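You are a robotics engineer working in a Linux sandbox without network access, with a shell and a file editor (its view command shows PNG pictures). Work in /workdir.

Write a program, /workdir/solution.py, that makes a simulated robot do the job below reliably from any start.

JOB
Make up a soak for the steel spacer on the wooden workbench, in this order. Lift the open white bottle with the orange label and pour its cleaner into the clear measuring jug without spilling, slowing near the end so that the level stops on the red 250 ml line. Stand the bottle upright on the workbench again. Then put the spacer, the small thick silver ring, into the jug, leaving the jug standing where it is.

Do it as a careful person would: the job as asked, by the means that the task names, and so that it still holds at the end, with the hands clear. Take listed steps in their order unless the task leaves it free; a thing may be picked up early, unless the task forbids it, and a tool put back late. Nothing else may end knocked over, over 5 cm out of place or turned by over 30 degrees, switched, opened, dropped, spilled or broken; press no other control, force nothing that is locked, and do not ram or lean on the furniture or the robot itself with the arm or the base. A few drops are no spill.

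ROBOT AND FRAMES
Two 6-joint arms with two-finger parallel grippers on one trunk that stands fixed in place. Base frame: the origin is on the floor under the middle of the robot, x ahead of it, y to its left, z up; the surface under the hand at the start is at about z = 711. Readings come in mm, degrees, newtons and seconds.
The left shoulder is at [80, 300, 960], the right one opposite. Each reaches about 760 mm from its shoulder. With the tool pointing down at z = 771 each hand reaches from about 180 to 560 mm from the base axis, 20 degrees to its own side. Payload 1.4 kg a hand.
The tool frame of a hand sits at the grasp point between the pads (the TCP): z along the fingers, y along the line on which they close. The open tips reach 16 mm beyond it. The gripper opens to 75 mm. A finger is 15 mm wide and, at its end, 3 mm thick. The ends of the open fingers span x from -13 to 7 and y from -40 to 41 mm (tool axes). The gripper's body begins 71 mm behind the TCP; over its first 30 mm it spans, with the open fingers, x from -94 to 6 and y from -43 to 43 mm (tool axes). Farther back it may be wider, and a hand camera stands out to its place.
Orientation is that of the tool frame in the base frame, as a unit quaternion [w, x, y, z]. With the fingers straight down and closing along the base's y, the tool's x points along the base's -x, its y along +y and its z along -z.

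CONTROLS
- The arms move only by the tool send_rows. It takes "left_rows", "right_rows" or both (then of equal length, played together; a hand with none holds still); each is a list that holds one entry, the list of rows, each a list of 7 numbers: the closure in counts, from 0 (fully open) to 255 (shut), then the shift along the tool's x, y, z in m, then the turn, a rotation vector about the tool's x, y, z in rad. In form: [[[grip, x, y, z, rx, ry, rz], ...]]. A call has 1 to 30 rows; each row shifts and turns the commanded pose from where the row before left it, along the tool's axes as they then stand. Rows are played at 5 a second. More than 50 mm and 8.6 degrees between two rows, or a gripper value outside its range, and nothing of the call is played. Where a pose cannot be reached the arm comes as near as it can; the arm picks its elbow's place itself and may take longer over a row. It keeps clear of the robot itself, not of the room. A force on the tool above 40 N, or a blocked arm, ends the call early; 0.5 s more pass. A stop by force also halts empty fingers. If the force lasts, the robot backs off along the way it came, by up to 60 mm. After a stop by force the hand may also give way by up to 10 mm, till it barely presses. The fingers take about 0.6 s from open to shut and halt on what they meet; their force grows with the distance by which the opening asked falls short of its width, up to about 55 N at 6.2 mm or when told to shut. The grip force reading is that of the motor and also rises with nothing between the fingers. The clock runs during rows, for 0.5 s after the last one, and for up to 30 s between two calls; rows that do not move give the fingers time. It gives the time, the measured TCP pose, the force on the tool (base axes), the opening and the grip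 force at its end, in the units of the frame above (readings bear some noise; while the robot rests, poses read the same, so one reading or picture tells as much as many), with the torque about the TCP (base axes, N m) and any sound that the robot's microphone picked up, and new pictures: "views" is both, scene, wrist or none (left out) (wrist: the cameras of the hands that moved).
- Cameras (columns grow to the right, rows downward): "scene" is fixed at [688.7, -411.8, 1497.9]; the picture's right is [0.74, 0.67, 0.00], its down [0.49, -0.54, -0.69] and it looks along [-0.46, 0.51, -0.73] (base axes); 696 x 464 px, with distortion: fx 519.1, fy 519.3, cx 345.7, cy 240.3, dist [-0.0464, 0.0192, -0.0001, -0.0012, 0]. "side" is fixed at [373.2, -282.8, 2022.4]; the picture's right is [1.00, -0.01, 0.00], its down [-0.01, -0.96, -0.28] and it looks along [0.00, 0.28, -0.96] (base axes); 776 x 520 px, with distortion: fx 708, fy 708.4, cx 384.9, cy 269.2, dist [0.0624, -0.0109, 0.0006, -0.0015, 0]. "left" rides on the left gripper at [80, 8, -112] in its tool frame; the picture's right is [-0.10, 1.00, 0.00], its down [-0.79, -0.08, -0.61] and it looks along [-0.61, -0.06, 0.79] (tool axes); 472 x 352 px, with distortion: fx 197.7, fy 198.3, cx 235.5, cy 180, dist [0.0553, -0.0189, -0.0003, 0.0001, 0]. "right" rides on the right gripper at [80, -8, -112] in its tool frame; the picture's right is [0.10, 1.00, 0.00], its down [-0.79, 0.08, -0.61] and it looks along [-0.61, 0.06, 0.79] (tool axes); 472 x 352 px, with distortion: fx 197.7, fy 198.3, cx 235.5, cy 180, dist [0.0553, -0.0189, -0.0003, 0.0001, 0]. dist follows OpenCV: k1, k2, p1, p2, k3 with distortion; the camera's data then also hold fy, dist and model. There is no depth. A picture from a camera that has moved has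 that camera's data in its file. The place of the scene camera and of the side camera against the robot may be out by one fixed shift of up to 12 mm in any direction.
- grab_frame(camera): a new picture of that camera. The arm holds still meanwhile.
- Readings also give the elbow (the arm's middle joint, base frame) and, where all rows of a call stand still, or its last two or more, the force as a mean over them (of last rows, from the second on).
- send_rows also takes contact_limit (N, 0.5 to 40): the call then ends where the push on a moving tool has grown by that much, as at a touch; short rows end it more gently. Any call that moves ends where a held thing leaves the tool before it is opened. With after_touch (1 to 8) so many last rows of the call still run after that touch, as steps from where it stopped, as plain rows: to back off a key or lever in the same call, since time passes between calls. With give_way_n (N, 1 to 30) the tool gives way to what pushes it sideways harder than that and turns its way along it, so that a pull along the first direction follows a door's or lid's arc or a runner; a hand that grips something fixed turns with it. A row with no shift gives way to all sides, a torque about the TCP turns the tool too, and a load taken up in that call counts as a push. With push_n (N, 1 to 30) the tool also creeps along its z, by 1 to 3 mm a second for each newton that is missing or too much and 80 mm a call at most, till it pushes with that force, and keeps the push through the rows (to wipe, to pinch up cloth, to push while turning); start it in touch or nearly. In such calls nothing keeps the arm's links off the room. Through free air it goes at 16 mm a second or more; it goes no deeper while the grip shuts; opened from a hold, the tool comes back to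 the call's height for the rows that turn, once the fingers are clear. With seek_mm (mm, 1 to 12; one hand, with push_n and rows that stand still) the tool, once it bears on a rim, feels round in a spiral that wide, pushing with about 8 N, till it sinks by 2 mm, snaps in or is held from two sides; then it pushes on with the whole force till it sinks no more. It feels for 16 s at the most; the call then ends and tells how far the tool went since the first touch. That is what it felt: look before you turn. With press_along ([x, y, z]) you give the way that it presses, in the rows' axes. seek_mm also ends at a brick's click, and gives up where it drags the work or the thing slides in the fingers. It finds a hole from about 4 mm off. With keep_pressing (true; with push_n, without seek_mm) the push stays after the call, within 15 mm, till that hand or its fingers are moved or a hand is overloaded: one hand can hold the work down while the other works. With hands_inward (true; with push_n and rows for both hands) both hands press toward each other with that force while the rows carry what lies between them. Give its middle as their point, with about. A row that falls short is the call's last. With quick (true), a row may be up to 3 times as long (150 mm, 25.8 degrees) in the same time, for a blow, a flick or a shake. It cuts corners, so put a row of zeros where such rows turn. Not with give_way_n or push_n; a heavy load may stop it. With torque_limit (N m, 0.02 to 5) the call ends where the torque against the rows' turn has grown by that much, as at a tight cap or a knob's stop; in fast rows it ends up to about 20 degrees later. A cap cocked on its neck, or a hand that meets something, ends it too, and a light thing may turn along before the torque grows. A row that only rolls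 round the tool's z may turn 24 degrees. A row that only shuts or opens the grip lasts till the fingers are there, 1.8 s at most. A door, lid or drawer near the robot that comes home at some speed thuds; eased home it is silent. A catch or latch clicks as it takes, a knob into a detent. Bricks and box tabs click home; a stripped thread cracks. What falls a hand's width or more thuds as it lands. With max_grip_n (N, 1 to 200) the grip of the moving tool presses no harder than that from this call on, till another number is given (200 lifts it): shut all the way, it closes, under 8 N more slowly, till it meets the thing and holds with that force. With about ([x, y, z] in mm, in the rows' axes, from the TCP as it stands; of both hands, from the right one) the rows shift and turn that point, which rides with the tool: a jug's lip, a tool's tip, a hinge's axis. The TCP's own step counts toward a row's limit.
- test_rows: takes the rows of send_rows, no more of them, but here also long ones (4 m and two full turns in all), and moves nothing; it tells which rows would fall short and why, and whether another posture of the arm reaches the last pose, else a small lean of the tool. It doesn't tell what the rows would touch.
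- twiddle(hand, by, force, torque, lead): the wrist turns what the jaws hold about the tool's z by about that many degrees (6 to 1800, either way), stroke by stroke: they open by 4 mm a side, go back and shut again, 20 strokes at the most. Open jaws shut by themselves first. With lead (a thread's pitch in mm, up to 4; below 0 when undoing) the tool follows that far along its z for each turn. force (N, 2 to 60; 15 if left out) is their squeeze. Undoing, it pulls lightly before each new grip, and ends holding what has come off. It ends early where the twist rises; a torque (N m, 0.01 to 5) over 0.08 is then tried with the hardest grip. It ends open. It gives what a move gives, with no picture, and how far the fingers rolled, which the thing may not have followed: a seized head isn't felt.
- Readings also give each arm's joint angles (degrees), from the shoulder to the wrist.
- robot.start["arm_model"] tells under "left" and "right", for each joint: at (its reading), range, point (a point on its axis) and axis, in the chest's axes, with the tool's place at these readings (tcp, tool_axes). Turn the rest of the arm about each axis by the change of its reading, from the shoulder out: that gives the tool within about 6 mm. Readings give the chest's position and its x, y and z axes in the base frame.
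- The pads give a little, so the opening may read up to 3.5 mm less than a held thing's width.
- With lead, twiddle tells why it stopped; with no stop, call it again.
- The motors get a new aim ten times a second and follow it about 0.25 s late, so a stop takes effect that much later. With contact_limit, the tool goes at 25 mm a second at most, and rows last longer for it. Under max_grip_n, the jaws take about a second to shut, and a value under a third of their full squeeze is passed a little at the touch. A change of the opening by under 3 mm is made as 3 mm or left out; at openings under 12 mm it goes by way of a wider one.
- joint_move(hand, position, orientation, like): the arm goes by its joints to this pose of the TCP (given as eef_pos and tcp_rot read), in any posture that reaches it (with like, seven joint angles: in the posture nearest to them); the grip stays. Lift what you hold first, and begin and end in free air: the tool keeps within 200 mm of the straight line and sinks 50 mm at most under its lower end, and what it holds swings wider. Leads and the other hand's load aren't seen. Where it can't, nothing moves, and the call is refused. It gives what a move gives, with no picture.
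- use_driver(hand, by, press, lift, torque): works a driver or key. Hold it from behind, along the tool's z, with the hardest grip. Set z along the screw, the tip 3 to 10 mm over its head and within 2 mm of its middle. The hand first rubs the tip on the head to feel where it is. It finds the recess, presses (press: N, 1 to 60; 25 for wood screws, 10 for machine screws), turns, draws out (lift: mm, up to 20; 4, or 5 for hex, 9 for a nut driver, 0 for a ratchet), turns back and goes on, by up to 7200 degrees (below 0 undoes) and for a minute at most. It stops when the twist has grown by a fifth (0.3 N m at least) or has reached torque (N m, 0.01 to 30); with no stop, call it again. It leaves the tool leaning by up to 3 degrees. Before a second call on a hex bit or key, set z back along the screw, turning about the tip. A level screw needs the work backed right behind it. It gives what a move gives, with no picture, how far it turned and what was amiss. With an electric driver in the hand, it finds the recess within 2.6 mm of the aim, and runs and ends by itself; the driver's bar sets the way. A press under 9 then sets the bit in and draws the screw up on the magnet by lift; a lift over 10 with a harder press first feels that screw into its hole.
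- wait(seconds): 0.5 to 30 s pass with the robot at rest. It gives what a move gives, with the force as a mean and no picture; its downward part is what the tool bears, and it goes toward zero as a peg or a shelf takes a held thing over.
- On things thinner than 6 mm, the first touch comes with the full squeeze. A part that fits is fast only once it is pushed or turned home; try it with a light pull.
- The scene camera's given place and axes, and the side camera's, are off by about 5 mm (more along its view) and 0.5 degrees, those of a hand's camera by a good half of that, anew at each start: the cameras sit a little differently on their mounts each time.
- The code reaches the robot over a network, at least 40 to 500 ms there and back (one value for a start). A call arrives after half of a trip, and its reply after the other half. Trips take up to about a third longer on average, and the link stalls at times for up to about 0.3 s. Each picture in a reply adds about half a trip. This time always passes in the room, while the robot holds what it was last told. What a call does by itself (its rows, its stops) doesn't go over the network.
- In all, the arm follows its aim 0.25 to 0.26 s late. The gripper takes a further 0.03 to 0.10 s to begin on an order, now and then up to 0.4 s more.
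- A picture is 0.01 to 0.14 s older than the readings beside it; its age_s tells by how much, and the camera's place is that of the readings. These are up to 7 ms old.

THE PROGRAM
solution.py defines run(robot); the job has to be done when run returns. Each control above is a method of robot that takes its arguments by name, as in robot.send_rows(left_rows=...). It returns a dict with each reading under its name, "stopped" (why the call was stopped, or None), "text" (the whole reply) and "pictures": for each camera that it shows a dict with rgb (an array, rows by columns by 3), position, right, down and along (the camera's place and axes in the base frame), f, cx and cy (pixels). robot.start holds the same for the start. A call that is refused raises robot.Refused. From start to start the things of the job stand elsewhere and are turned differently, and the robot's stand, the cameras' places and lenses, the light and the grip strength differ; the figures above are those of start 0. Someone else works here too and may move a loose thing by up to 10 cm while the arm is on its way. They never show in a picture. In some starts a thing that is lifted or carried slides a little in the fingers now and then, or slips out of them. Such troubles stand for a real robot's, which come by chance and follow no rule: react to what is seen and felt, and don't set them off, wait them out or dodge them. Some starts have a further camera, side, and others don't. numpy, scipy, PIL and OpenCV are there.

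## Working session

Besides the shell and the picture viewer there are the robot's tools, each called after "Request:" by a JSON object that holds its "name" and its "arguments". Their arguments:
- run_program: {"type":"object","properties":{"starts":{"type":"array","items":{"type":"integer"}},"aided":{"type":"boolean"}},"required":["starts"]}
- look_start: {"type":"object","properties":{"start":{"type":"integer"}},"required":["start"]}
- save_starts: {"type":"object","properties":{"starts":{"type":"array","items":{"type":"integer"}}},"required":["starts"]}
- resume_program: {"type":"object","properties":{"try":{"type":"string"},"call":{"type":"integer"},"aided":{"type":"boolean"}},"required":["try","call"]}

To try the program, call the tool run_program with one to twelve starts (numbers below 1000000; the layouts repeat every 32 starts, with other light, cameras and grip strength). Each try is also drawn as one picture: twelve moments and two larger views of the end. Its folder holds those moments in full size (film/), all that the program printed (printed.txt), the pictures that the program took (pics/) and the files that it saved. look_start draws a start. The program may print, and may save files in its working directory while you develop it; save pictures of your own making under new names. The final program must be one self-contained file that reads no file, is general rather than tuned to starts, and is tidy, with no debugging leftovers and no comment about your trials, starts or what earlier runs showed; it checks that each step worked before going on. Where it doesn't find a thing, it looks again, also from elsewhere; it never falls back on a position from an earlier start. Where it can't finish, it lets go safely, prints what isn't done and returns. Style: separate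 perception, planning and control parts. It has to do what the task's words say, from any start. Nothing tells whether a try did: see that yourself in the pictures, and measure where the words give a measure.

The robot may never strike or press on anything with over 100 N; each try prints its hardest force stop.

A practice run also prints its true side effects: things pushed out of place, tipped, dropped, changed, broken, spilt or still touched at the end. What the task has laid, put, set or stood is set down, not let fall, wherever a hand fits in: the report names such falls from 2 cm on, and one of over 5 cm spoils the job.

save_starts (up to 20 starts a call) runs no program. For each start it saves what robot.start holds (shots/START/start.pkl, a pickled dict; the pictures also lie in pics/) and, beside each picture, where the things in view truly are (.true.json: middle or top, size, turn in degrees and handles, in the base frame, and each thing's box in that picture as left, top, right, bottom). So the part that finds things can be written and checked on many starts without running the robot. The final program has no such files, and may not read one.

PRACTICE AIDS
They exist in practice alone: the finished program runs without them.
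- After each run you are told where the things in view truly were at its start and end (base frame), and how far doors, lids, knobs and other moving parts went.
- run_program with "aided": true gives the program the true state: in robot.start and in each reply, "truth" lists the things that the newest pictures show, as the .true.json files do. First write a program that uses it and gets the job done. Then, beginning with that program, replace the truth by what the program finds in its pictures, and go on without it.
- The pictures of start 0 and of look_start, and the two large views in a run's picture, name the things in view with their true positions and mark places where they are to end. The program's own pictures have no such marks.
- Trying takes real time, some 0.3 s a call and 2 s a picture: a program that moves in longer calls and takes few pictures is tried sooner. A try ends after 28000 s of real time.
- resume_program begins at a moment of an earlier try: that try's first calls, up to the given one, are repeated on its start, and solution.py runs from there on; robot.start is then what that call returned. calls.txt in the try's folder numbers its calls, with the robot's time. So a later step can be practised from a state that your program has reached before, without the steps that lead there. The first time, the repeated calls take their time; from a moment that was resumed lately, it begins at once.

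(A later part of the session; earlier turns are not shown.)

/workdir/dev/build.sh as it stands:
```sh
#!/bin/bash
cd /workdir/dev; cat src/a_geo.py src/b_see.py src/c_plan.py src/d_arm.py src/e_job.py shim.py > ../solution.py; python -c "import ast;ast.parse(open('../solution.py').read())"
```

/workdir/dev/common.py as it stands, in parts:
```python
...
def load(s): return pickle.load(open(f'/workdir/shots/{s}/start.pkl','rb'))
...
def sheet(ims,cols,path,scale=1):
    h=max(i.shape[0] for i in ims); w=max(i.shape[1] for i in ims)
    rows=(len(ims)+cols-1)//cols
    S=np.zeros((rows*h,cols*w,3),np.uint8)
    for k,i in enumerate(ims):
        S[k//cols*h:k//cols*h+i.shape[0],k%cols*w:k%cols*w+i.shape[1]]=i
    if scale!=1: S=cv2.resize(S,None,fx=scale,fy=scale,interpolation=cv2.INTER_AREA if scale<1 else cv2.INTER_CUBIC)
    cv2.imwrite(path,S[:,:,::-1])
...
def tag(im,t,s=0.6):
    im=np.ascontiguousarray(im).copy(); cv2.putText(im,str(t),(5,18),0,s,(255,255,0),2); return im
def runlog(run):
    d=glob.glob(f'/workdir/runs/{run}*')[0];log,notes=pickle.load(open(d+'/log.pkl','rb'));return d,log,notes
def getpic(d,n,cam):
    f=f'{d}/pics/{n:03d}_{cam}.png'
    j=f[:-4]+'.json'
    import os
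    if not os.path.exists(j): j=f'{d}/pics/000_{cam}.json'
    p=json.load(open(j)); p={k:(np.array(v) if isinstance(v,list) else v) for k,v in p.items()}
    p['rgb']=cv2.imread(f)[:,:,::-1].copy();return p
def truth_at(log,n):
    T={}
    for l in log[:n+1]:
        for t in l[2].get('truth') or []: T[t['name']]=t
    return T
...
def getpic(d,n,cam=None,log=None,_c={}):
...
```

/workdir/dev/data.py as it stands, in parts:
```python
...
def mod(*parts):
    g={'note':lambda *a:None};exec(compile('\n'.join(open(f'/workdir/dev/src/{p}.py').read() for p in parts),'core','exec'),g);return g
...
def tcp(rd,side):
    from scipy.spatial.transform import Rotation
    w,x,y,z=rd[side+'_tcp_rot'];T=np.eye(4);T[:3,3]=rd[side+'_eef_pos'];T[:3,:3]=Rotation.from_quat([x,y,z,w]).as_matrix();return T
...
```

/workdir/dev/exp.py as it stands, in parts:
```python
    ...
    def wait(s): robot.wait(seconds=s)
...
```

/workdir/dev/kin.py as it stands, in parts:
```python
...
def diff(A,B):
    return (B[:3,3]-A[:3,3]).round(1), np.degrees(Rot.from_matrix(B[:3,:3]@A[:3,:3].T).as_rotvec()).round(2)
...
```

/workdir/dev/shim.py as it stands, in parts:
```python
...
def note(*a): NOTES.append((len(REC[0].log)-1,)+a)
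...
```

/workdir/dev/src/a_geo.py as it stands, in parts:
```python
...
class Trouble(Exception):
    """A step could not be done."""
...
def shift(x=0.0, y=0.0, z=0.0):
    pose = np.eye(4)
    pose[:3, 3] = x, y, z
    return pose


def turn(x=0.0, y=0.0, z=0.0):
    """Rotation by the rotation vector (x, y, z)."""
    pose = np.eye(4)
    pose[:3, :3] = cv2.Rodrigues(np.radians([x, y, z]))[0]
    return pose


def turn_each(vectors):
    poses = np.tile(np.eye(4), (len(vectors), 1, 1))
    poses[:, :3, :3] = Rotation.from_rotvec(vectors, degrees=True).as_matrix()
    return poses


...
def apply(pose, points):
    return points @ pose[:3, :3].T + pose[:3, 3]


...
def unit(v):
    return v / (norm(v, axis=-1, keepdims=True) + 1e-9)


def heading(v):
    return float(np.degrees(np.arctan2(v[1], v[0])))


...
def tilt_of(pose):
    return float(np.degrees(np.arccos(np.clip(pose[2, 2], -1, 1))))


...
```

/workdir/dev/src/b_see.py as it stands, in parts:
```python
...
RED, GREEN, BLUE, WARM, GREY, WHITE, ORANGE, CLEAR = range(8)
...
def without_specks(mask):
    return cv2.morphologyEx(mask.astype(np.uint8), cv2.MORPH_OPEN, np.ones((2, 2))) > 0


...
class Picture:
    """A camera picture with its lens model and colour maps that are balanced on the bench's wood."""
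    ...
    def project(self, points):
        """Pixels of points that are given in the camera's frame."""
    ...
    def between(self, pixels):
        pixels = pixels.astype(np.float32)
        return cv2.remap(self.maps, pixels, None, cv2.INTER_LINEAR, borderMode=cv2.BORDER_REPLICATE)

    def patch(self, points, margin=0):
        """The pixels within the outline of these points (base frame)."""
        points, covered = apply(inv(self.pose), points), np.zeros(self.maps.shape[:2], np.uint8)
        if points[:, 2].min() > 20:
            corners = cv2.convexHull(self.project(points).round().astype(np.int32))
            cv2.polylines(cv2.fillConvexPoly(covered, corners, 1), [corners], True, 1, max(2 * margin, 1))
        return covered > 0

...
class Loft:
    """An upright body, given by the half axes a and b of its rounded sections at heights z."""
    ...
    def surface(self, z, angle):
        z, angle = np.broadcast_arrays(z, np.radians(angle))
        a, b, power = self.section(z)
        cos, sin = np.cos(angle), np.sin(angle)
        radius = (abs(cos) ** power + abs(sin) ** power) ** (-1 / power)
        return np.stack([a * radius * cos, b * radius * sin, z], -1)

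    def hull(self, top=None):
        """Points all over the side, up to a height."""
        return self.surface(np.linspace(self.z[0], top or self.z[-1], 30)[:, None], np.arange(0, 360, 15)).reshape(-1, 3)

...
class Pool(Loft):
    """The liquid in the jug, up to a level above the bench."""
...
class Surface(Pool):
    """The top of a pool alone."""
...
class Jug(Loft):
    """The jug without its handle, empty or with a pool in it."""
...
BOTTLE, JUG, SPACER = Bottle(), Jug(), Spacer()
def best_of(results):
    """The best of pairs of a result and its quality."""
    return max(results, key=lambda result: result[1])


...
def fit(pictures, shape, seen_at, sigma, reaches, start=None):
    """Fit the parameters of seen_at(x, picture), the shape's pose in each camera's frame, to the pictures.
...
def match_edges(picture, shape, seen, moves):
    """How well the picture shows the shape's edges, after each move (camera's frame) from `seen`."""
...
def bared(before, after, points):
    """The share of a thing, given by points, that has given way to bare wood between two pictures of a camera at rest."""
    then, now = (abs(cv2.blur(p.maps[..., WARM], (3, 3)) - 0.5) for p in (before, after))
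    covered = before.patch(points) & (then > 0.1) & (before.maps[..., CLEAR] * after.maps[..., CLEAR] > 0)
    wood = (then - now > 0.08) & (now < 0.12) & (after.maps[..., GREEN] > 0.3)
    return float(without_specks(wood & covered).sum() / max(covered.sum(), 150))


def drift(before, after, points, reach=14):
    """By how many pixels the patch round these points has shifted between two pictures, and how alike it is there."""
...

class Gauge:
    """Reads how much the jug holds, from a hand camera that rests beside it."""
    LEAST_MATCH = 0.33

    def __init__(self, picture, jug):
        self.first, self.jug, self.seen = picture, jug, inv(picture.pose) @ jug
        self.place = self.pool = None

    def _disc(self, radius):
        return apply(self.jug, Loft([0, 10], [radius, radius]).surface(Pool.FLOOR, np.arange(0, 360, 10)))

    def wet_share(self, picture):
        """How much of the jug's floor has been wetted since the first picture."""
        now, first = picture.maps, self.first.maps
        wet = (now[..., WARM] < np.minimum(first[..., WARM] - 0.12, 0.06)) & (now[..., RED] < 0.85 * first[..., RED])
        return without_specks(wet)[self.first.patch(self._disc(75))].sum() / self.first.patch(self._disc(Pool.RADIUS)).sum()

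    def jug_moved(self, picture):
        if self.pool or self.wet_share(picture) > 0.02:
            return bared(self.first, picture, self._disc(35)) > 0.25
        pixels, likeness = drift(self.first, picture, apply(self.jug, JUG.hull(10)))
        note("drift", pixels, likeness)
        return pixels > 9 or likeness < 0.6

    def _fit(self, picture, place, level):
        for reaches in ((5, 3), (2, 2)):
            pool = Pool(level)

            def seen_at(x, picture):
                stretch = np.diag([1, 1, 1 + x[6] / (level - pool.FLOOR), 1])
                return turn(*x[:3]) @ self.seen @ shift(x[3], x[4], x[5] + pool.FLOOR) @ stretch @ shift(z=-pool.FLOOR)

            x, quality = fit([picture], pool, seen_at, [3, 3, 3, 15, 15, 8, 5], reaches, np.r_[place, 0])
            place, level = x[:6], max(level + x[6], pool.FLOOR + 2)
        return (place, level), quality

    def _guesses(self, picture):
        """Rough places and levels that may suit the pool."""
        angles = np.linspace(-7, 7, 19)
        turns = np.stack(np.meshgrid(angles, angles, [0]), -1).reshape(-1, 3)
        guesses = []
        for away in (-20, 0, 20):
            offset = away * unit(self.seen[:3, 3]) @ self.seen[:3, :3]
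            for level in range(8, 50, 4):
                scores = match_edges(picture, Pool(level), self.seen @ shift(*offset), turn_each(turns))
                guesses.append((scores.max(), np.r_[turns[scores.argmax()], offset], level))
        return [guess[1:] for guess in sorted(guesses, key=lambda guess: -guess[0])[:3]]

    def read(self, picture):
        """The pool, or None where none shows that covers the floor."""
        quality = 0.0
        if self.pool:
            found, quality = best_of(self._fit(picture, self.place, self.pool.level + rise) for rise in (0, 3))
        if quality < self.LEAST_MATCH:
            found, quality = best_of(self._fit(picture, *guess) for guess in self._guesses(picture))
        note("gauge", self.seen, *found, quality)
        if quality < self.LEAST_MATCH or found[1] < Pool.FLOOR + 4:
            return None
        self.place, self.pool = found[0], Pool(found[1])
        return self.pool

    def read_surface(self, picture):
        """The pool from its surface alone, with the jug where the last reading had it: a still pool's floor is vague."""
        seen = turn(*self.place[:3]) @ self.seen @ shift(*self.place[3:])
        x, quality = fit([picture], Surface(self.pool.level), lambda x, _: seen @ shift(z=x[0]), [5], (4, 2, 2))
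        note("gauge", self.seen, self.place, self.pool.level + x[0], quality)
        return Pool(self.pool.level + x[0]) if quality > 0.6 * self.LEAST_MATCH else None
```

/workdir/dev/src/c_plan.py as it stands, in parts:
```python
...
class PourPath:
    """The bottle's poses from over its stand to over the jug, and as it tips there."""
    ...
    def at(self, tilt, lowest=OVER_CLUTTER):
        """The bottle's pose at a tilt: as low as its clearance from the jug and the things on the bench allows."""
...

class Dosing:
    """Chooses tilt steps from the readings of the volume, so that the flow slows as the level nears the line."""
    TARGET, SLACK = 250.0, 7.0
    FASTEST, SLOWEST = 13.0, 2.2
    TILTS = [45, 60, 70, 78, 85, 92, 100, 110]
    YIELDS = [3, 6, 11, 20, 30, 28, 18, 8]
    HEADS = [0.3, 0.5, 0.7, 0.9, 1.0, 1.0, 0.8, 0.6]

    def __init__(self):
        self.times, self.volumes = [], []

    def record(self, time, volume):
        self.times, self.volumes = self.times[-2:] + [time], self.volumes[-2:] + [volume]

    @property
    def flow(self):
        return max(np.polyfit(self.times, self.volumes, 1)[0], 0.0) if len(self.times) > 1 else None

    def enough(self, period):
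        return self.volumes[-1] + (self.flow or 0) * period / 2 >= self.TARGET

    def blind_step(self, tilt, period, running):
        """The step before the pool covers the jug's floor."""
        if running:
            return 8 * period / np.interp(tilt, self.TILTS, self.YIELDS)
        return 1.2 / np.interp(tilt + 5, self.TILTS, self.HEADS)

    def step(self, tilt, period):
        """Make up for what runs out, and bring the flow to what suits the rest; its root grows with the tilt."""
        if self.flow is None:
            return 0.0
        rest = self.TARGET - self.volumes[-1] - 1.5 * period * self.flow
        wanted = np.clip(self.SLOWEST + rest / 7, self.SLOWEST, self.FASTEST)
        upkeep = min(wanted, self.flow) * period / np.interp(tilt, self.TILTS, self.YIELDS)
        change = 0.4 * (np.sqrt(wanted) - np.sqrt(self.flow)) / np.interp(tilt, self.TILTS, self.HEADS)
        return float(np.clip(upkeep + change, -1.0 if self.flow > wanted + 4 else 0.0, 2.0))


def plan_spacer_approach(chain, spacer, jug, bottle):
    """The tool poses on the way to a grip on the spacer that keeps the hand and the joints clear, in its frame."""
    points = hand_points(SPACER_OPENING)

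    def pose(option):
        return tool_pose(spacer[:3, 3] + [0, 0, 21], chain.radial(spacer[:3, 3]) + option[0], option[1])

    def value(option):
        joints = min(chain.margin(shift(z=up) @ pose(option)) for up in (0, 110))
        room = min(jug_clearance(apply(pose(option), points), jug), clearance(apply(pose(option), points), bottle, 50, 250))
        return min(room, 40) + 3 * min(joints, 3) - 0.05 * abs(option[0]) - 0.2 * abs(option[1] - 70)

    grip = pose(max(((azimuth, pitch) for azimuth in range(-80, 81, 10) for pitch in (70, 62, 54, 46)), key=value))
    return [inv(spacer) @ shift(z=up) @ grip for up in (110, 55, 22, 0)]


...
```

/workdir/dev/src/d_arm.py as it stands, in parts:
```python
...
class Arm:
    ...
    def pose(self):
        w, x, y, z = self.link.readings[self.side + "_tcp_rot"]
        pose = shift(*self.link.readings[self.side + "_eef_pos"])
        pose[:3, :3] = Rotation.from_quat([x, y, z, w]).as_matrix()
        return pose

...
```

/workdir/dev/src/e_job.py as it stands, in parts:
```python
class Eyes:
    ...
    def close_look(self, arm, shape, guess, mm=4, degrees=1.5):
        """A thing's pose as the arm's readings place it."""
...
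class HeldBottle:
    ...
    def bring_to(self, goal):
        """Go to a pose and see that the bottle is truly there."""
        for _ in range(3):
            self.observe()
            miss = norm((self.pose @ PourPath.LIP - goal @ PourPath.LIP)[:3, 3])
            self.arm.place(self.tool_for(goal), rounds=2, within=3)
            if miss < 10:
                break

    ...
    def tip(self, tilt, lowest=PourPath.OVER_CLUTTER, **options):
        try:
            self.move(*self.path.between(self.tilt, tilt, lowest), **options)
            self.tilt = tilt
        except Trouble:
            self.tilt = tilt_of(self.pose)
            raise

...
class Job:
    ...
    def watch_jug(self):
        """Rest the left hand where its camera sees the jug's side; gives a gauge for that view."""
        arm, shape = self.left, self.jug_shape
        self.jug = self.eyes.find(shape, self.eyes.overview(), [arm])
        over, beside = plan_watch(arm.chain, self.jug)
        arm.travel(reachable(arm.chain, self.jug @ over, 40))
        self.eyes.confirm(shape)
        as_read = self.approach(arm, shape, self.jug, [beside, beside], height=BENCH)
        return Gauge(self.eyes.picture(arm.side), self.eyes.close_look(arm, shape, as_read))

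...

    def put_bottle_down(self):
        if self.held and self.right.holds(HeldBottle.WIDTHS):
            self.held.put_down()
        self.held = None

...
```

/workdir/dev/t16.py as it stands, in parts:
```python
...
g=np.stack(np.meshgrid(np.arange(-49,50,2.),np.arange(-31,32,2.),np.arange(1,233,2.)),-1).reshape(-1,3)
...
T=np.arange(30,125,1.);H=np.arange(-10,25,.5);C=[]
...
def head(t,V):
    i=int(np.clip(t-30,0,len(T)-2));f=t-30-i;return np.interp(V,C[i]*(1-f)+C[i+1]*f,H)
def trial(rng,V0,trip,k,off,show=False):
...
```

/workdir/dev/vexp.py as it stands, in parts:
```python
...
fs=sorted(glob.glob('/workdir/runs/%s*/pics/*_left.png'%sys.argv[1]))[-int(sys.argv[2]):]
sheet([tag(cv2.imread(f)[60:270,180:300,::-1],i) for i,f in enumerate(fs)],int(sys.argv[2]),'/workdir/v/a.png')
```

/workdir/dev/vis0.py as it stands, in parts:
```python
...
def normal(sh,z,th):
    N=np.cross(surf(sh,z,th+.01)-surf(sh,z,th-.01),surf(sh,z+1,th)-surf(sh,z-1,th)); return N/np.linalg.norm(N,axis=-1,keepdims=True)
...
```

```bash
cd /workdir/dev; cat > t23.py <<'E'
from data import *;G=mod('a_geo','b_see','c_plan');globals().update(G)
ims=[]
for run in sys.argv[1].split(','):
    d,log,notes=runlog(run);g=[n for n in notes if n[1]=='gauge'];V=np.array([Pool(n[4]).volume for n in g]);i=[k for k in range(1,len(V)) if V[k]<V[k-1]-4 and V[k]>150][0]
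    S=turn(*g[i-1][3][:3])@g[i-1][2]@shift(*g[i-1][3][3:]);h=heading(inv(S)[:3,3]);z=np.arange(-8,52,.25);im=np.full((260,660,3),255,np.uint8)
    for n,w in((g[i-1],2),(g[i],1)):
        p=Picture(getpic(d,n[0]),False);zz,aa=np.meshgrid(z,np.radians(h+np.arange(-40,40,1.)),indexing='ij');R=48+.078*(zz-4)
        c=p.between(p.project(apply(S,np.stack([R*np.cos(aa),R*np.sin(aa),zz],-1)))).mean(1)
        for k,col in zip(range(4),((255,0,0),(0,170,0),(0,0,255),(0,0,0))): cv2.polylines(im,[np.c_[(z+8)*11,170-c[:,k]*160].astype(np.int32)],False,col,w)
    for v in(0,4,g[i-1][4]): cv2.line(im,(int((v+8)*11),0),(int((v+8)*11),260),(150,150,150))
    cv2.putText(im,run[4:]+' %.0f>%.0f'%(V[i-1],V[i]),(200,20),0,.6,(0,0,0));ims.append(im)
    print(run,(g[i][3]-g[i-1][3]).round(2).tolist(),'%.2f'%(g[i][4]-g[i-1][4]))
sheet(ims,2,'/workdir/v/a.png')
E
python t23.py 012_start1,012_start5,012_start6,012_start7 && echo ok
```

```text
012_start1 [-0.16, 0.04, -0.02, 1.03, -3.81, -0.96] -0.72
012_start5 [-0.47, -0.01, 0.21, 0.59, -2.73, -2.16] -1.09
012_start6 [-0.36, 0.06, -0.12, 0.72, -3.0, -1.61] -1.20
012_start7 [0.07, -0.01, -0.02, 0.73, -3.12, 0.36] -1.06
ok
```

View /workdir/v/a.png

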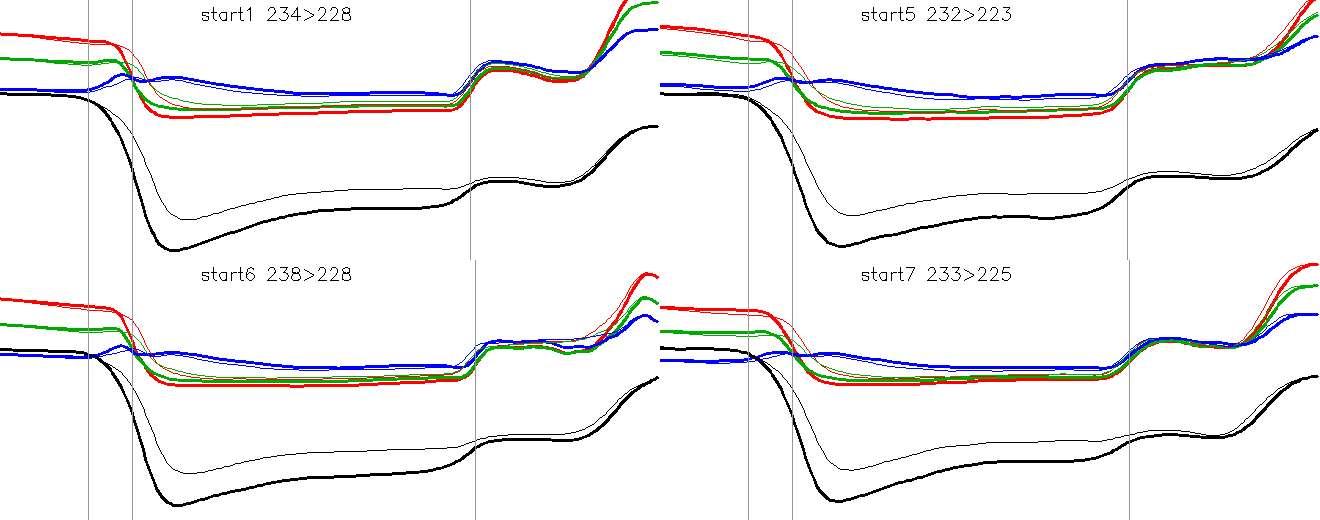

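```bash
cd /workdir/dev; cat > t24.py <<'E'
from data import *;G=mod('a_geo','b_see','c_plan');globals().update(G)
for run in sys.argv[1].split(','):
    d,log,notes=runlog(run);g=[n for n in notes if n[1]=='gauge' and 60<Pool(n[4]).volume];p0=None;o=[]
    for n in g[::3]:
        p=Picture(getpic(d,n[0]),False);S=turn(*n[3][:3])@n[2]@shift(*n[3][3:]);h=np.radians(heading(inv(S)[:3,3]))
        pt=apply(S,np.array([[48*np.cos(h),48*np.sin(h),4]]))
        if p0 is None: p0=p;w=apply(p.pose,pt);u0=p.project(pt)[0,1]
        a,b=[np.float32(x.maps[:150,:,GREEN]*(~x.patch(apply(p0.pose@S,JUG.hull()),8))[:150]) for x in(p0,p)]
        o.append('V%.0f %.1f/%.1f'%(Pool(n[4]).volume,p.project(pt)[0,1]-u0,p.project(apply(inv(p.pose),w))[0,1]-u0))
    print(run,*o,sep=' | ')
E
python t24.py 012_start1,012_start2,012_start5,012_start6,012_start7,011_start0
```

```text
012_start1 | V60 0.0/-0.0 | V108 -1.4/-0.2 | V157 -1.4/-0.2 | V199 -1.5/-0.3 | V225 -1.4/-0.2 | V237 -1.5/-0.3 | V254 -1.5/-0.3
012_start2 | V67 0.0/0.0 | V127 -1.5/-0.0 | V170 -1.7/-0.0 | V209 -1.6/-0.2 | V237 -1.7/-0.2 | V247 -1.8/-0.3
012_start5 | V68 0.0/0.0 | V125 -1.7/-0.1 | V164 -1.8/-0.1 | V199 -1.9/-0.2 | V225 -2.0/-0.3 | V231 -1.0/-0.4 | V261 -1.1/-0.6
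012_start6 | V130 0.0/-0.0 | V123 -2.0/-0.1 | V178 -2.1/-0.2 | V212 -2.1/-0.4 | V238 -2.2/-0.5 | V252 -2.3/-0.6 | V258 -2.3/-0.6
012_start7 | V68 0.0/-0.0 | V122 -1.7/0.0 | V164 -1.6/-0.2 | V198 -1.9/-0.3 | V224 -1.8/-0.3 | V225 -0.7/-0.4 | V253 -1.8/-0.4 | V256 -1.8/-0.5
011_start0 | V68 0.0/-0.0 | V124 -1.8/-0.2 | V157 -2.0/-0.3 | V189 -2.2/-0.4 | V220 -2.3/-0.4 | V238 -2.3/-0.5 | V241 -1.2/-0.6 | V242 -1.4/-0.8 | V243 -1.6/-1.0 | V244 -1.6/-1.0 | V250 -1.8/-1.1 | V255 -1.9/-1.3
```

```bash
cd /workdir/dev; cat t16.py; grep -n "def dose" -A 34 src/e_job.py | head -5
```

```text
from data import *;G=mod('a_geo','b_see','c_plan');globals().update(G)
g=np.stack(np.meshgrid(np.arange(-49,50,2.),np.arange(-31,32,2.),np.arange(1,233,2.)),-1).reshape(-1,3)
a,b,pw=BOTTLE.section(g[:,2]);g=g[abs(g[:,0]/(a-1))**pw+abs(g[:,1]/(b-1))**pw<1]
T=np.arange(30,125,1.);H=np.arange(-10,25,.5);C=[]
for t in T:
    z=np.sort(apply(turn(y=t)@turn(z=-50)@inv(PourPath.LIP),g)[:,2]);C.append(np.searchsorted(z,H)*.008+1e-4*H)
C=np.array(C)
def head(t,V):
    i=int(np.clip(t-30,0,len(T)-2));f=t-30-i;return np.interp(V,C[i]*(1-f)+C[i+1]*f,H)
def trial(rng,V0,trip,k,off,show=False):
    D=Dosing();cmd=act=tilt=42.;V=0;now=0;Qs=[]
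    def run(dt,to=None):
        nonlocal V,now,cmd,act
        c0=cmd;n=max(int(dt/.05),1)
        for i in range(n):
            if to is not None: cmd=c0+(to-c0)*(i+1)/n
            if abs(cmd-act)>.45+stick[0]: act=cmd-np.sign(cmd-act)*.45;stick[0]=rng.uniform(0,.4)
            Q=k*max(head(act-off,V0-V),0)**2;V+=Q*dt/n;now+=dt/n;Qs.append(Q)
    stick=[0];then=-1
    while tilt<112:
        run(trip/2);v=V+rng.normal(0,1.3);t=now;period=max(t-then,.7);then=t;run(trip+.1+trip/2+.2)
        if v>38:
            D.record(t,v)
            if D.enough(period): break
            st=D.step(tilt,period)
        else: st=D.blind_step(tilt,period,v>4)
        if show and v>0: print('%.1f %.1f v %.0f Q %.1f st %.2f'%(t,tilt,v,Qs[-1],st))
        tilt+=st;run(.2,tilt);run(.3+trip/2)
    q=Qs[-1];run(.5,tilt-14);run(1);return V,q,max(Qs),now
rng=np.random.default_rng(0)
trial(rng,560,.2,.35,3,True)
for V0 in(300,420,560,750,900):
  for trip in(.05,.3,.6):
    R=np.array([trial(rng,V0,trip,rng.choice([.2,.35,.7]),rng.uniform(0,5)) for _ in range(20)])
    print(V0,trip,'V %.1f+-%.1f max %.0f'%(R[:,0].mean(),R[:,0].std(),R[:,0].max()),'endQ %.1f max %.1f peak %.0f/%.0f t %.0f'%(R[:,1].mean(),R[:,1].max(),R[:,2].mean(),R[:,2].max(),R[:,3].mean()))
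274:    def dose(self, gauge):
275-        """Tip the bottle step by step until the jug is about to hold enough, then tip it back; gives the last tilt."""
276-        arm, held, dosing = self.right, self.held, Dosing()
277-        then, unread, aimed_at = self.link.readings["clock"], 0, held.tilt
278-        while held.tilt < PourPath.MOST_TILT:
```

```bash
cd /workdir/dev; python - <<'E'
def sub(s,a,b,n=1):
    assert s.count(a)>=1,a
    return s.replace(a,b) if n==0 else s.replace(a,b,n)
s=open('src/b_see.py').read()
a=s.index('class Gauge:')
s=s[:a]+'''class Gauge:
    """Reads how much the jug holds, from a hand camera that rests beside it.

    A puddle is told by its spread. A pool is fitted whole, which also gives the jug's exact place. Near the line
    only its surface counts, with the jug where the running pool had it: the floor's edge is vague in a calm pool.
    """
    LEAST_MATCH, FULL_PUDDLE, PLACED_BY = 0.33, 32.0, 195.0

    def __init__(self, picture, jug, pool):
        self.first, self.jug, self.pool = picture, jug, pool
        self.places = []

    def _disc(self, radius):
        return apply(self.jug, Loft([0, 10], [radius, radius]).surface(Pool.FLOOR, np.arange(0, 360, 10)))

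    def _seen(self, picture, place):
        return turn(*place[:3]) @ inv(picture.pose) @ self.jug @ shift(*place[3:6])

    def wet_share(self, picture):
        """How much of the jug's floor has been wetted since the first picture."""
        now, first = picture.maps, self.first.maps
        wet = (now[..., WARM] < np.minimum(first[..., WARM] - 0.12, 0.06)) & (now[..., RED] < 0.85 * first[..., RED])
        return without_specks(wet)[self.first.patch(self._disc(75))].sum() / self.first.patch(self._disc(Pool.RADIUS)).sum()

    def jug_moved(self, picture):
        if self.pool or self.wet_share(picture) > 0.02:
            return bared(self.first, picture, self._disc(35)) > 0.25
        pixels, likeness = drift(self.first, picture, apply(self.jug, JUG.hull(10)))
        note("drift", pixels, likeness)
        return pixels > 9 or likeness < 0.6

    def _fit_pool(self, picture, place, level):
        for reaches in ((5, 3), (2, 2)):
            def seen_at(x, picture):
                stretch = np.diag([1, 1, 1 + x[6] / (level - Pool.FLOOR), 1])
                return self._seen(picture, x) @ shift(z=Pool.FLOOR) @ stretch @ shift(z=-Pool.FLOOR)

            x, quality = fit([picture], Pool(level), seen_at, [3, 3, 3, 15, 15, 8, 5], reaches, np.r_[place, 0])
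            place, level = x[:6], max(level + x[6], Pool.FLOOR + 2)
        return (place, level), quality

    def _fit_surface(self, picture, level):
        seen = self._seen(picture, np.mean(self.places, 0))
        return level + fit([picture], Surface(level), lambda x, _: seen @ shift(z=x[0]), [5], (3, 2, 2))[0][0]

    def _guesses(self, picture):
        """Rough places and levels that may suit the pool."""
        angles = np.linspace(-7, 7, 19)
        turns = np.stack(np.meshgrid(angles, angles, [0]), -1).reshape(-1, 3)
        seen, guesses = inv(picture.pose) @ self.jug, []
        for away in (-20, 0, 20):
            offset = away * unit(seen[:3, 3]) @ seen[:3, :3]
            for level in range(8, 50 if self.pool else 24, 4):
                scores = match_edges(picture, Pool(level), seen @ shift(*offset), turn_each(turns))
                guesses.append((scores.max(), np.r_[turns[scores.argmax()], offset], level))
        return [guess[1:] for guess in sorted(guesses, key=lambda guess: -guess[0])[:3]]

    def _find_pool(self, picture):
        quality = 0.0
        if self.places:
            found, quality = best_of(self._fit_pool(picture, self.places[-1], self.pool.level + rise) for rise in (0, 5, 12))
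        if quality < self.LEAST_MATCH:
            found, quality = best_of(self._fit_pool(picture, *guess) for guess in self._guesses(picture))
        place, level = found
        note("gauge", inv(picture.pose) @ self.jug, place, level, quality)
        if quality < self.LEAST_MATCH or level < Pool.FLOOR + 4:
            return False
        if Pool(level).volume < self.PLACED_BY or not self.places:
            self.places = self.places[-2:] + [place]
        else:
            level = self._fit_surface(picture, level)
        self.pool = Pool(level)
        return True

    def read(self, picture):
        """The volume in ml, or None where it cannot be told."""
        wet = self.wet_share(picture)
        if (self.pool or wet > 0.7) and self._find_pool(picture):
            return self.pool.volume
        return None if self.pool or wet > 1.0 else self.FULL_PUDDLE * wet
'''
open('src/b_see.py','w').write(s)

s=open('src/c_plan.py').read()
a=s.index('class Dosing:');b=s.index('def plan_spacer_approach')
s=s[:a]+'''class Dosing:
    """Chooses tilt steps from the readings of the volume, so that the flow slows as the level nears the line.

    At each tilt, YIELDS tells the ml that one more degree lets out and HEADS by how much it raises the flow's root.
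    """
    TARGET, SLACK = 250.0, 7.0
    FASTEST, SLOWEST = 13.0, 2.5
    TILTS = [45, 60, 70, 78, 85, 92, 100, 110]
    YIELDS = [3, 6, 11, 20, 30, 28, 18, 8]
    HEADS = [0.3, 0.5, 0.7, 0.9, 1.0, 1.0, 0.8, 0.6]

    def __init__(self):
        self.times, self.volumes = [], []
        self.highest = self.flowed_at = None

    def record(self, time, tilt, volume):
        self.times, self.volumes = self.times[-2:] + [time], self.volumes[-2:] + [volume]
        if self.highest is None:
            self.highest = volume
        if volume > self.highest + 3:
            self.highest, self.flowed_at = volume, tilt

    def restart(self):
        self.times, self.volumes = [], []
        self.flowed_at += 1.0

    @property
    def flow(self):
        return max(np.polyfit(self.times, self.volumes, 1)[0], 0.0) if len(self.times) > 1 else 0.0

    @property
    def period(self):
        return float(np.clip(np.diff(self.times).mean(), 0.8, 2.5)) if len(self.times) > 1 else 1.0

    @property
    def enough(self):
        return self.volumes[-1] + self.flow * self.period / 2 >= self.TARGET - (5 if self.flow < 1 else -1)

    def stalled(self, tilt):
        """Whether the stream has broken off and stays off: tipping on would let it loose in a gush."""
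        return self.flowed_at is not None and tilt > self.flowed_at + 2.2

    def step(self, tilt):
        """Make up for what runs out, and bring the flow to what suits the rest."""
        flow, rest = self.flow, self.TARGET - self.volumes[-1] - self.period * self.flow
        wanted = np.clip(self.SLOWEST + rest / 7, self.SLOWEST, self.FASTEST)
        upkeep = min(wanted, flow) * self.period / np.interp(tilt, self.TILTS, self.YIELDS)
        gain = 0.3 if self.flowed_at else 0.35
        change = gain * (np.sqrt(wanted) - np.sqrt(flow)) / np.interp(tilt, self.TILTS, self.HEADS)
        too_fast = flow > 1.6 * wanted + 3
        return float(np.clip(2 * change, -6, 0) if too_fast else np.clip(upkeep + change, 0, 3))


'''+s[b:]
open('src/c_plan.py','w').write(s)

s=open('src/e_job.py').read()
s=sub(s,'''self.eyes.close_look(arm, shape, as_read))''','''self.eyes.close_look(arm, shape, as_read), shape.pool)''')
a=s.index('        for _ in range(3):\n            last_tilt');b=s.index('    def put_bottle_down')
s=s[:a]+'''        volume = self.fill(gauge)
        print(f"The jug holds {volume:.0f} ml.")
        if volume > Dosing.TARGET + 3 * Dosing.SLACK:
            print("Not done: the level did not stop on the line.")

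    def fill(self, gauge):
        """Pour, tip back and read the calm level, until it stands on the line; gives the volume."""
        held, dosing = self.held, Dosing()
        for _ in range(6):
            self.dose(gauge, dosing)
            beyond_flow = tilt_of(held.pose) - (dosing.flowed_at or 0)
            held.tip(held.tilt - 14, spin=25)
            self.link.wait(2.0)
            volume = np.median([self.read_level(gauge) for _ in range(3)])
            note("volume", volume)
            if volume > Dosing.TARGET - Dosing.SLACK:
                return volume
            if dosing.flowed_at is None:
                break
            held.tip(held.tilt + 14 - beyond_flow - 2.5, spin=8)
            dosing.restart()
        raise Trouble("the level stays under the line")

    def read_level(self, gauge):
        for _ in range(3):
            picture = self.eyes.picture(self.left.side)
            if gauge.jug_moved(picture):
                raise Trouble("the jug was moved")
            volume = gauge.read(picture)
            if volume is not None:
                self.jug_shape = Jug(gauge.pool)
                return volume
        raise Trouble("the level cannot be read")

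    def dose(self, gauge, dosing):
        """Tip the bottle step by step until the jug is about to hold enough, or the stream stalls."""
        arm, held = self.right, self.held
        aimed_at = held.tilt
        while held.tilt < PourPath.MOST_TILT:
            volume, tilt = self.read_level(gauge), tilt_of(held.pose)
            poured = volume - (dosing.volumes[-1] if dosing.volumes else volume)
            dosing.record(self.link.readings["clock"], tilt, volume)
            note("pour", self.link.readings["clock"], held.tilt, tilt, volume / 32, gauge.pool and gauge.pool.level, volume, dosing.flow)
            if dosing.enough or dosing.stalled(tilt):
                return
            if dosing.flowed_at is None and abs(poured) < 0.5 and held.tilt > aimed_at + 18:
                aimed_at = held.tilt
                held.bring_to(held.path.at(held.tilt))
            else:
                held.tip(held.tilt + dosing.step(held.tilt), spin=8, lead=arm.lead, weight=arm.weight - 0.0098 * poured)
        raise Trouble("the bottle gives no more")

'''+s[b:]
open('src/e_job.py','w').write(s)

s=open('t16.py').read()
a=s.index('def trial(')
s=s[:a]+'''def trial(rng,V0,trip,k,off,hold=.3,show=False):
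    D=Dosing();cmd=act=tilt=42.;V=0;now=0;Qs=[0];st=dict(stick=0,frozen=None,quiet=0,last=0,flowed=False)
    def run(dt,to=None):
        nonlocal V,now,cmd,act
        c0=cmd;n=max(int(dt/.05),1)
        for i in range(n):
            if to is not None: cmd=c0+(to-c0)*(i+1)/n
            if abs(cmd-act)>.45+st['stick']: act=cmd-np.sign(cmd-act)*.45;st['stick']=rng.uniform(0,.4);st['quiet']=0
            st['quiet']+=dt/n
            Q=k*max(head(act-off,V0-V),0)**2
            if Q<2.5: 
                if Qs[-1]>0 and st['quiet']>.7 and rng.random()<hold: st['frozen']=act
                Q=0
            if st['frozen'] is not None:
                if abs(act-st['frozen'])>6.3: st['frozen']=None
                else: Q=0
            V+=Q*dt/n;now+=dt/n;Qs.append(Q)
    for r in range(6):
        while tilt<112:
            t=now;run(trip/2);v=V+(rng.normal(0,1.)+(3 if V>100 and Qs[-1]>0 else 0) if V>0 else 0);run(trip+.1+trip/2+.25)
            D.record(t,act,v)
            if D.enough or D.stalled(act): break
            s=D.step(tilt)
            if show and v>0: print('%.1f %.1f v %.0f Q %.1f st %.2f'%(t,tilt,v,Qs[-1],s),end=' | ')
            tilt+=s;run(.2,tilt);run(.3+trip/2)
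        q=Qs[-1];b=act-(D.flowed_at or 0);run(.6,tilt-14);run(3)
        if V>243: break
        tilt+=-b-2.5;run(1.5,tilt);D.restart()
    return V,q,max(Qs),now,r
rng=np.random.default_rng(0)
if len(sys.argv)>1: exec(sys.argv[1])
for V0 in(300,420,560,750,900):
  for trip in(.05,.5):
    R=np.array([trial(rng,V0,trip,rng.choice([.2,.35,.7]),rng.uniform(0,5)) for _ in range(30)])
    print(V0,trip,'V %.1f+-%.1f min %.0f max %.0f'%(R[:,0].mean(),R[:,0].std(),R[:,0].min(),R[:,0].max()),'endQ %.1f max %.1f peak %.0f/%.0f t %.0f rounds %.1f'%(R[:,1].mean(),R[:,1].max(),R[:,2].mean(),R[:,2].max(),R[:,3].mean(),R[:,4].mean()+1))
'''
open('t16.py','w').write(s)
E
python t16.py 'trial(rng,560,.1,.35,3,show=True);print()'
cat > t25.py <<'E'
from data import *;G=mod('a_geo','b_see','c_plan');globals().update(G);import time
for run in sys.argv[1].split(','):
    d,log,notes=runlog(run);P=[n for n in notes if n[1]=='pour'];n=[m for m in notes if m[1]=='look' and m[2]=='jug' and m[0]<P[0][0]];n=n[1] if run[:3]=='011' else n[-1]
    raw=lambda k:Picture(getpic(d,k),False);p=raw(n[0]);M=inv(p.pose)@n[3];p.pose=n[3];g=Gauge(p,n[4],None);o=[];T=[]
    last=[m[0] for m in notes if m[1]=='volume'][-1];old={m[0]:m[7] for m in P}
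    for k in [i for i in range(P[0][0],last+1) if log[i][0]=='grab_frame' and log[i][1]['camera']=='left']:
        p=raw(k);p.pose=p.pose@M;t=time.process_time();mv=g.jug_moved(p);v=g.read(p);T.append(time.process_time()-t)
        if v is None or v>.3 or mv: o.append(('MOVED ' if mv else '')+('?' if v is None else '%.0f'%v)+('' if k in old else 's'))
    print(run,*o,'t %.2f max %.2f'%(np.mean(T[-10:]),max(T)))
E
python t25.py 011_start0,011_start3,011_start10,011_start25,012_start1,012_start2,012_start4,012_start5,012_start6,012_start7
```

```text
24.2 86.5 v 5 Q 8.5 st 0.72 | 25.3 87.2 v 16 Q 10.2 st 0.55 | 26.4 87.7 v 33 Q 12.9 st 0.49 | 27.5 88.2 v 48 Q 10.7 st 0.43 | 28.6 88.7 v 60 Q 12.2 st 0.50 | 29.7 89.2 v 76 Q 12.6 st 0.49 | 30.8 89.6 v 93 Q 13.1 st 0.43 | 31.9 90.1 v 111 Q 13.3 st 0.40 | 33.0 90.5 v 130 Q 13.8 st 0.34 | 34.1 90.8 v 145 Q 13.1 st 0.41 | 35.2 91.2 v 161 Q 12.7 st 0.46 | 36.3 91.7 v 176 Q 12.8 st 0.30 | 37.4 92.0 v 194 Q 12.7 st 0.03 | 38.5 92.0 v 207 Q 9.7 st -0.77 | 39.6 91.2 v 218 Q 7.6 st 0.00 | 40.7 91.2 v 227 Q 6.1 st 0.00 | 41.8 91.2 v 232 Q 5.0 st 0.01 | 42.9 91.2 v 240 Q 4.2 st 0.00 | 44.0 91.2 v 244 Q 3.6 st 0.00 | 45.1 91.2 v 248 Q 3.1 st 0.00 | 
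300 0.05 V 248.6+-2.1 min 244 max 253 endQ 2.4 max 4.9 peak 19/24 t 57 rounds 1.2
300 0.5 V 249.4+-2.6 min 243 max 254 endQ 0.6 max 3.2 peak 23/31 t 99 rounds 1.2
420 0.05 V 249.3+-2.6 min 244 max 257 endQ 3.7 max 6.0 peak 19/22 t 52 rounds 1.1
420 0.5 V 251.5+-2.7 min 244 max 257 endQ 2.3 max 4.5 peak 22/29 t 90 rounds 1.2
560 0.05 V 249.5+-1.5 min 246 max 252 endQ 3.3 max 5.0 peak 18/22 t 48 rounds 1.0
560 0.5 V 251.9+-3.0 min 244 max 258 endQ 2.8 max 4.4 peak 22/25 t 85 rounds 1.2
750 0.05 V 249.4+-1.9 min 246 max 255 endQ 3.3 max 5.7 peak 18/21 t 44 rounds 1.0
750 0.5 V 251.4+-3.7 min 243 max 261 endQ 3.3 max 5.7 peak 23/91 t 76 rounds 1.2
900 0.05 V 248.7+-2.0 min 243 max 252 endQ 2.7 max 5.7 peak 16/19 t 41 rounds 1.0
900 0.5 V 251.8+-2.9 min 245 max 257 endQ 2.6 max 5.8 peak 20/65 t 68 rounds 1.3
011_start0 1 9 23 34 39 49 59 68 88 112 125 134 147 157 166 179 189 202 211 219 225 232 237 241 245 245s 246s 245s 245 246 245 245 246 245 246 248 249 253 259s 257s 257s t 0.05 max 0.14
011_start3 3 10 22 30 38 39 47 61 78 100 114 119 129 142 155 175 186 198 208 215 223 229 235 235 240 244 247s 244s 243s 244 243 244 244 243 242 243 243 251 256s 252s 252s t 0.05 max 0.13
011_start10 4 13 22 30 ? 34 42 49 62 78 96 108 120 125 140 156 167 182 193 201 210 216 220 225 229 231 236 239 243 245s 242s 241s 240 240 240 241 241 247 252s 249s 248s t 0.05 max 0.12
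011_start25 6 19 32 31 53 65 78 103 123 144 167 188 207 219 230 238 239s 239s 239s 239 239 239 239 239 239 240 249 251s 250s 250s t 0.05 max 0.15
012_start1 1 7 20 30 42 50 60 70 84 108 125 144 158 172 187 198 209 218 225 233 231 235 243 250 253s 253s 253s t 0.05 max 0.13
012_start2 6 19 30 35 48 60 67 82 103 127 139 156 170 185 199 210 218 229 235 241 247 244s 244s 244s t 0.05 max 0.15
012_start4 2 11 19 25 34 37 37 37 36 35 35 124 192 248 290 332 362s 363s 363s t 0.05 max 0.13
012_start5 0 2 9 16 22 32 34 37 47 68 85 104 125 139 150 164 174 188 198 208 218 225 231 228 235 243 256 265s 266s 266s t 0.05 max 0.11
012_start6 1 7 17 27 29 32 40 55 72 98 123 142 160 178 193 204 213 222 232 239 235 242 254 261s 261s 261s t 0.05 max 0.13
012_start7 3 10 18 32 32 35 56 68 92 109 122 137 152 164 175 183 196 207 215 223 229 233 229 235 243 251 256s 256s 256s t 0.05 max 0.13
```

```bash
cd /workdir/dev; python - <<'E'
def sub(s,a,b):
    assert a in s,a
    return s.replace(a,b)
s=open('src/b_see.py').read();s=sub(s,'self.pool or wet > 1.0','self.pool or wet > 1.2');open('src/b_see.py','w').write(s)
s=open('src/c_plan.py').read()
s=sub(s,'''        return self.volumes[-1] + self.flow * self.period / 2 >= self.TARGET - (5 if self.flow < 1 else -1)''','''        """Whether tipping back now leaves the level nearest to the line; a running pool reads a little high."""
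        coming = self.flow * (self.AFTERFLOW + self.period / 2)
        return self.volumes[-1] + coming >= self.TARGET + (5 if self.flow > 1 else -5)''')
s=sub(s,'FASTEST, SLOWEST = 13.0, 2.5','FASTEST, SLOWEST, AFTERFLOW = 13.0, 2.5, 1.2')
s=sub(s,'1.6 * wanted + 3','2 * wanted + 3')
open('src/c_plan.py','w').write(s)
E
python - <<'E'
from data import *;G=mod('a_geo','b_see','c_plan');globals().update(G)
ims=[]
for run in ['012_start1','012_start2','012_start4','012_start5','012_start6','012_start7']:
    d,log,notes=runlog(run);L=[n for n in notes if n[1]=='look' and n[2]=='jug' and n[7]][0]
    ims.append(tag(cv2.resize(getpic(d,L[0])['rgb'][120:230,170:300],None,fx=1.7,fy=1.7,interpolation=cv2.INTER_CUBIC),run[4:]))
    for n in [n for n in notes if n[1]=='spacer']:
        l=[m for m in notes if m[1]=='look' and m[0]<n[0]][-1];o=[]
        for i in range(n[0],n[0]+3):
            if log[i][0]=='send_rows': o.append('w%.1f f%.0f z%.0f'%(log[i][2]['left_grip_width'],log[i][2]['left_grasp_force'],log[i][2]['left_eef_pos'][2]))
        T=tcp(log[n[0]][2],'left');print(run,'tcp in spacer',(inv(l[4])@T)[:3,3].round(1),'pitch %.0f'%(tilt_of(inv(l[4])@T)-90),*o,sep=' | ')
d,log,notes=runlog('012_start1')
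for k in (251,280,309):
    k=[i for i in range(k+1) if log[i][0]=='grab_frame' and log[i][1]['camera']=='scene'][-1];p=Picture(getpic(d,k),True);c=p.project(apply(inv(p.pose),np.array([truth_at(log,k)['thick steel spacer']['centre']])))[0]
    ims.append(cv2.resize(cv2.getRectSubPix(p.rgb,(55,46),tuple(map(float,c))),None,fx=4,fy=4,interpolation=cv2.INTER_CUBIC))
sheet(ims,6,'/workdir/v/a.png')
E
```

```text
012_start1 | tcp in spacer | [ 2.5 -0.  23.1] | pitch 70 | w33.1 f54 z725 | w33.6 f0 z761 | w0.0 f39 z768
012_start1 | tcp in spacer | [-4.2 -2.7 23.2] | pitch 70 | w32.8 f54 z725 | w32.8 f54 z759 | w0.0 f42 z922
012_start1 | tcp in spacer | [-4.8 -2.1 22.5] | pitch 70 | w32.8 f54 z725 | w32.8 f54 z760 | w32.8 f53 z919
012_start2 | tcp in spacer | [-0.8  0.8 19.6] | pitch 70 | w33.0 f54 z728 | w33.0 f54 z774 | w33.0 f54 z924
012_start4 | tcp in spacer | [-1.3  0.2 19.5] | pitch 70 | w33.1 f53 z732 | w33.1 f52 z774 | w33.1 f53 z924
012_start5 | tcp in spacer | [-1.   0.2 21.5] | pitch 70 | w32.9 f58 z733 | w32.9 f58 z771 | w32.9 f57 z924
012_start6 | tcp in spacer | [-2.  -0.9 19.8] | pitch 70 | w33.1 f51 z731 | w33.1 f51 z770 | w33.1 f51 z925
012_start7 | tcp in spacer | [ 1.7 -0.1 21.1] | pitch 46 | w32.9 f54 z736 | w32.9 f54 z780 | w32.9 f54 z922
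```

View /workdir/v/a.png

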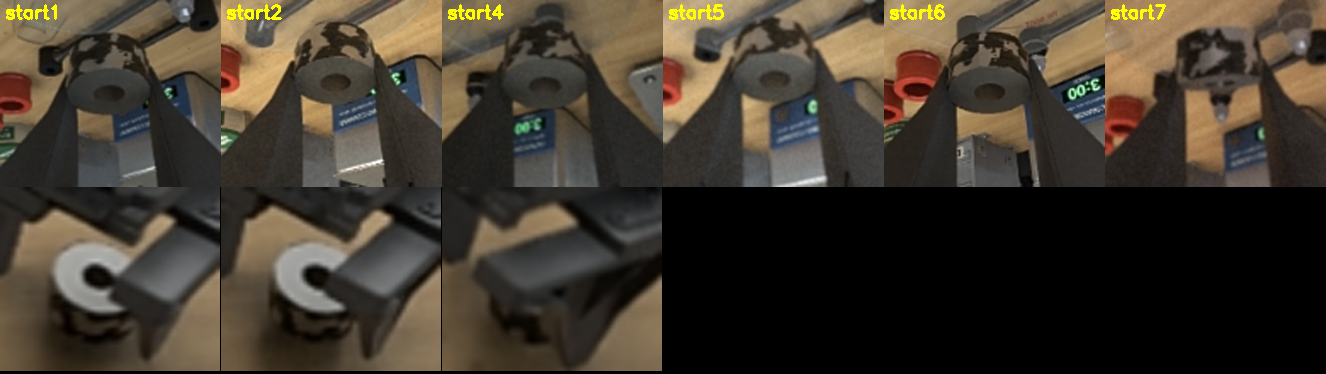

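```bash
cd /workdir/dev; sed -i 's/spacer\[:3, 3\] + \[0, 0, 21\]/spacer[:3, 3] + [0, 0, 20]/' src/c_plan.py; python t16.py | cut -c1-120; ./build.sh
cat > pl.py <<'E'
from data import *;G=mod('a_geo','b_see','c_plan');globals().update(G)
for run in sys.argv[1].split(','):
    d,log,notes=runlog(run);o=[];t0=None
    for n in notes:
        if n[1]=='pour' and n[7]>.5:
            if t0 is None: t0=n[2];o.append('from %.1f°'%n[4])
            o.append('%.0f'%n[7] if len(sys.argv)<3 else '%.0f:%.1f/%.1f:%.0f'%(n[2]-t0,n[3],n[4],n[7]));last=n
        if n[1]=='volume': o.append('[%.0f at %.0f° %.0fs]'%(n[2],last[4],last[2]-t0))
    print(run[4:],*o)
E
cat > st.py <<'E'
from data import *;G=mod('a_geo','b_see','c_plan');globals().update(G)
for d in sorted(glob.glob('/workdir/runs/%s_*'%sys.argv[1]),key=lambda d:int(d.split('start')[-1])):
    d,log,notes=runlog(d.split('/')[-1]+'/..'*0) if 0 else (d,*pickle.load(open(d+'/log.pkl','rb')))
    K=lambda k:[n for n in notes if n[1]==k];q=lambda s,f=None:min([n[5] for n in K('look') if n[2]==s and (f is None or bool(n[7])==f)]+[9])
    b=sorted(max(n[3:]) for n in K('bared'))
    print(d.split('_')[-1],'cams',len(K('ring')[0])-2 if K('ring') else '?','q b%.2f j%.2f jF%.2f s%.2f'%(q('bottle'),q('jug',False),q('jug',True),q('spacer')),'held%.2f'%min([n[3] for n in K('held')]+[9]),'g%.2f'%np.median([n[5] for n in K('gauge')]+[0]),'bared',['%.2f'%x for x in b[-2:]],'drift %.0f/%.2f'%(max([n[2] for n in K('drift')]+[0]),min([n[3] for n in K('drift')]+[1])),'unsure',[(n[2],n[5]) for n in K('find') if n[5]],'ring',['%.2f'%max(n[2:]) for n in K('ring')],'turns',len(K('neck')),'t%.0f'%max([tilt_of(n[4]) for n in K('look')]))
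E
sed -i "s/glob.glob(f'\/workdir\/runs\/{run}\*')\[0\]/(glob.glob(f'\/workdir\/runs\/{run}')+glob.glob(f'\/workdir\/runs\/{run}*'))[0]/" common.py; python st.py 012
```

```text
300 0.05 V 247.9+-2.1 min 244 max 251 endQ 2.1 max 5.9 peak 20/25 t 57 rounds 1.2
300 0.5 V 248.6+-3.0 min 243 max 256 endQ 0.7 max 3.5 peak 24/32 t 102 rounds 1.5
420 0.05 V 247.6+-3.1 min 243 max 256 endQ 2.9 max 5.3 peak 19/22 t 50 rounds 1.0
420 0.5 V 251.9+-3.4 min 246 max 258 endQ 3.1 max 5.2 peak 23/29 t 95 rounds 1.5
560 0.05 V 247.7+-2.3 min 244 max 253 endQ 3.7 max 5.2 peak 18/21 t 47 rounds 1.0
560 0.5 V 251.8+-4.3 min 244 max 261 endQ 3.1 max 5.1 peak 21/26 t 84 rounds 1.3
750 0.05 V 247.3+-2.4 min 244 max 256 endQ 3.9 max 6.7 peak 18/21 t 43 rounds 1.0
750 0.5 V 250.7+-4.2 min 244 max 263 endQ 3.0 max 5.2 peak 21/27 t 76 rounds 1.4
900 0.05 V 247.7+-2.3 min 243 max 253 endQ 3.1 max 5.5 peak 16/19 t 42 rounds 1.2
900 0.5 V 249.8+-4.6 min 244 max 260 endQ 2.7 max 5.5 peak 17/24 t 65 rounds 1.4
start1 cams 2 q b0.42 j0.19 jF0.34 s0.44 held0.46 g0.63 bared ['0.00', '0.00'] drift 3/0.97 unsure [] ring ['0.02', '0.02', '0.01', '0.44'] turns 2 t5
start2 cams 2 q b0.27 j0.34 jF0.36 s0.43 held0.55 g0.50 bared ['0.01', '0.01'] drift 3/0.93 unsure [] ring ['0.01', '0.41'] turns 1 t3
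start4 cams 2 q b0.36 j0.29 jF0.29 s0.52 held0.60 g0.41 bared ['0.00', '0.02'] drift 2/0.97 unsure [('jug', 1)] ring ['0.02', '0.36'] turns 0 t6
start5 cams 2 q b0.28 j0.25 jF0.32 s0.40 held0.34 g0.56 bared ['0.00', '0.00'] drift 6/0.95 unsure [('jug', 1)] ring ['0.01', '0.52'] turns 1 t5
start6 cams 2 q b0.30 j0.42 jF0.33 s0.58 held0.45 g0.56 bared ['0.00', '0.00'] drift 2/0.94 unsure [] ring ['0.03', '0.40'] turns 0 t5
start7 cams 2 q b0.27 j0.33 jF0.22 s0.54 held0.33 g0.49 bared ['0.00', '0.02'] drift 4/0.95 unsure [('jug', 1)] ring ['0.01', '0.40'] turns 1 t7
```

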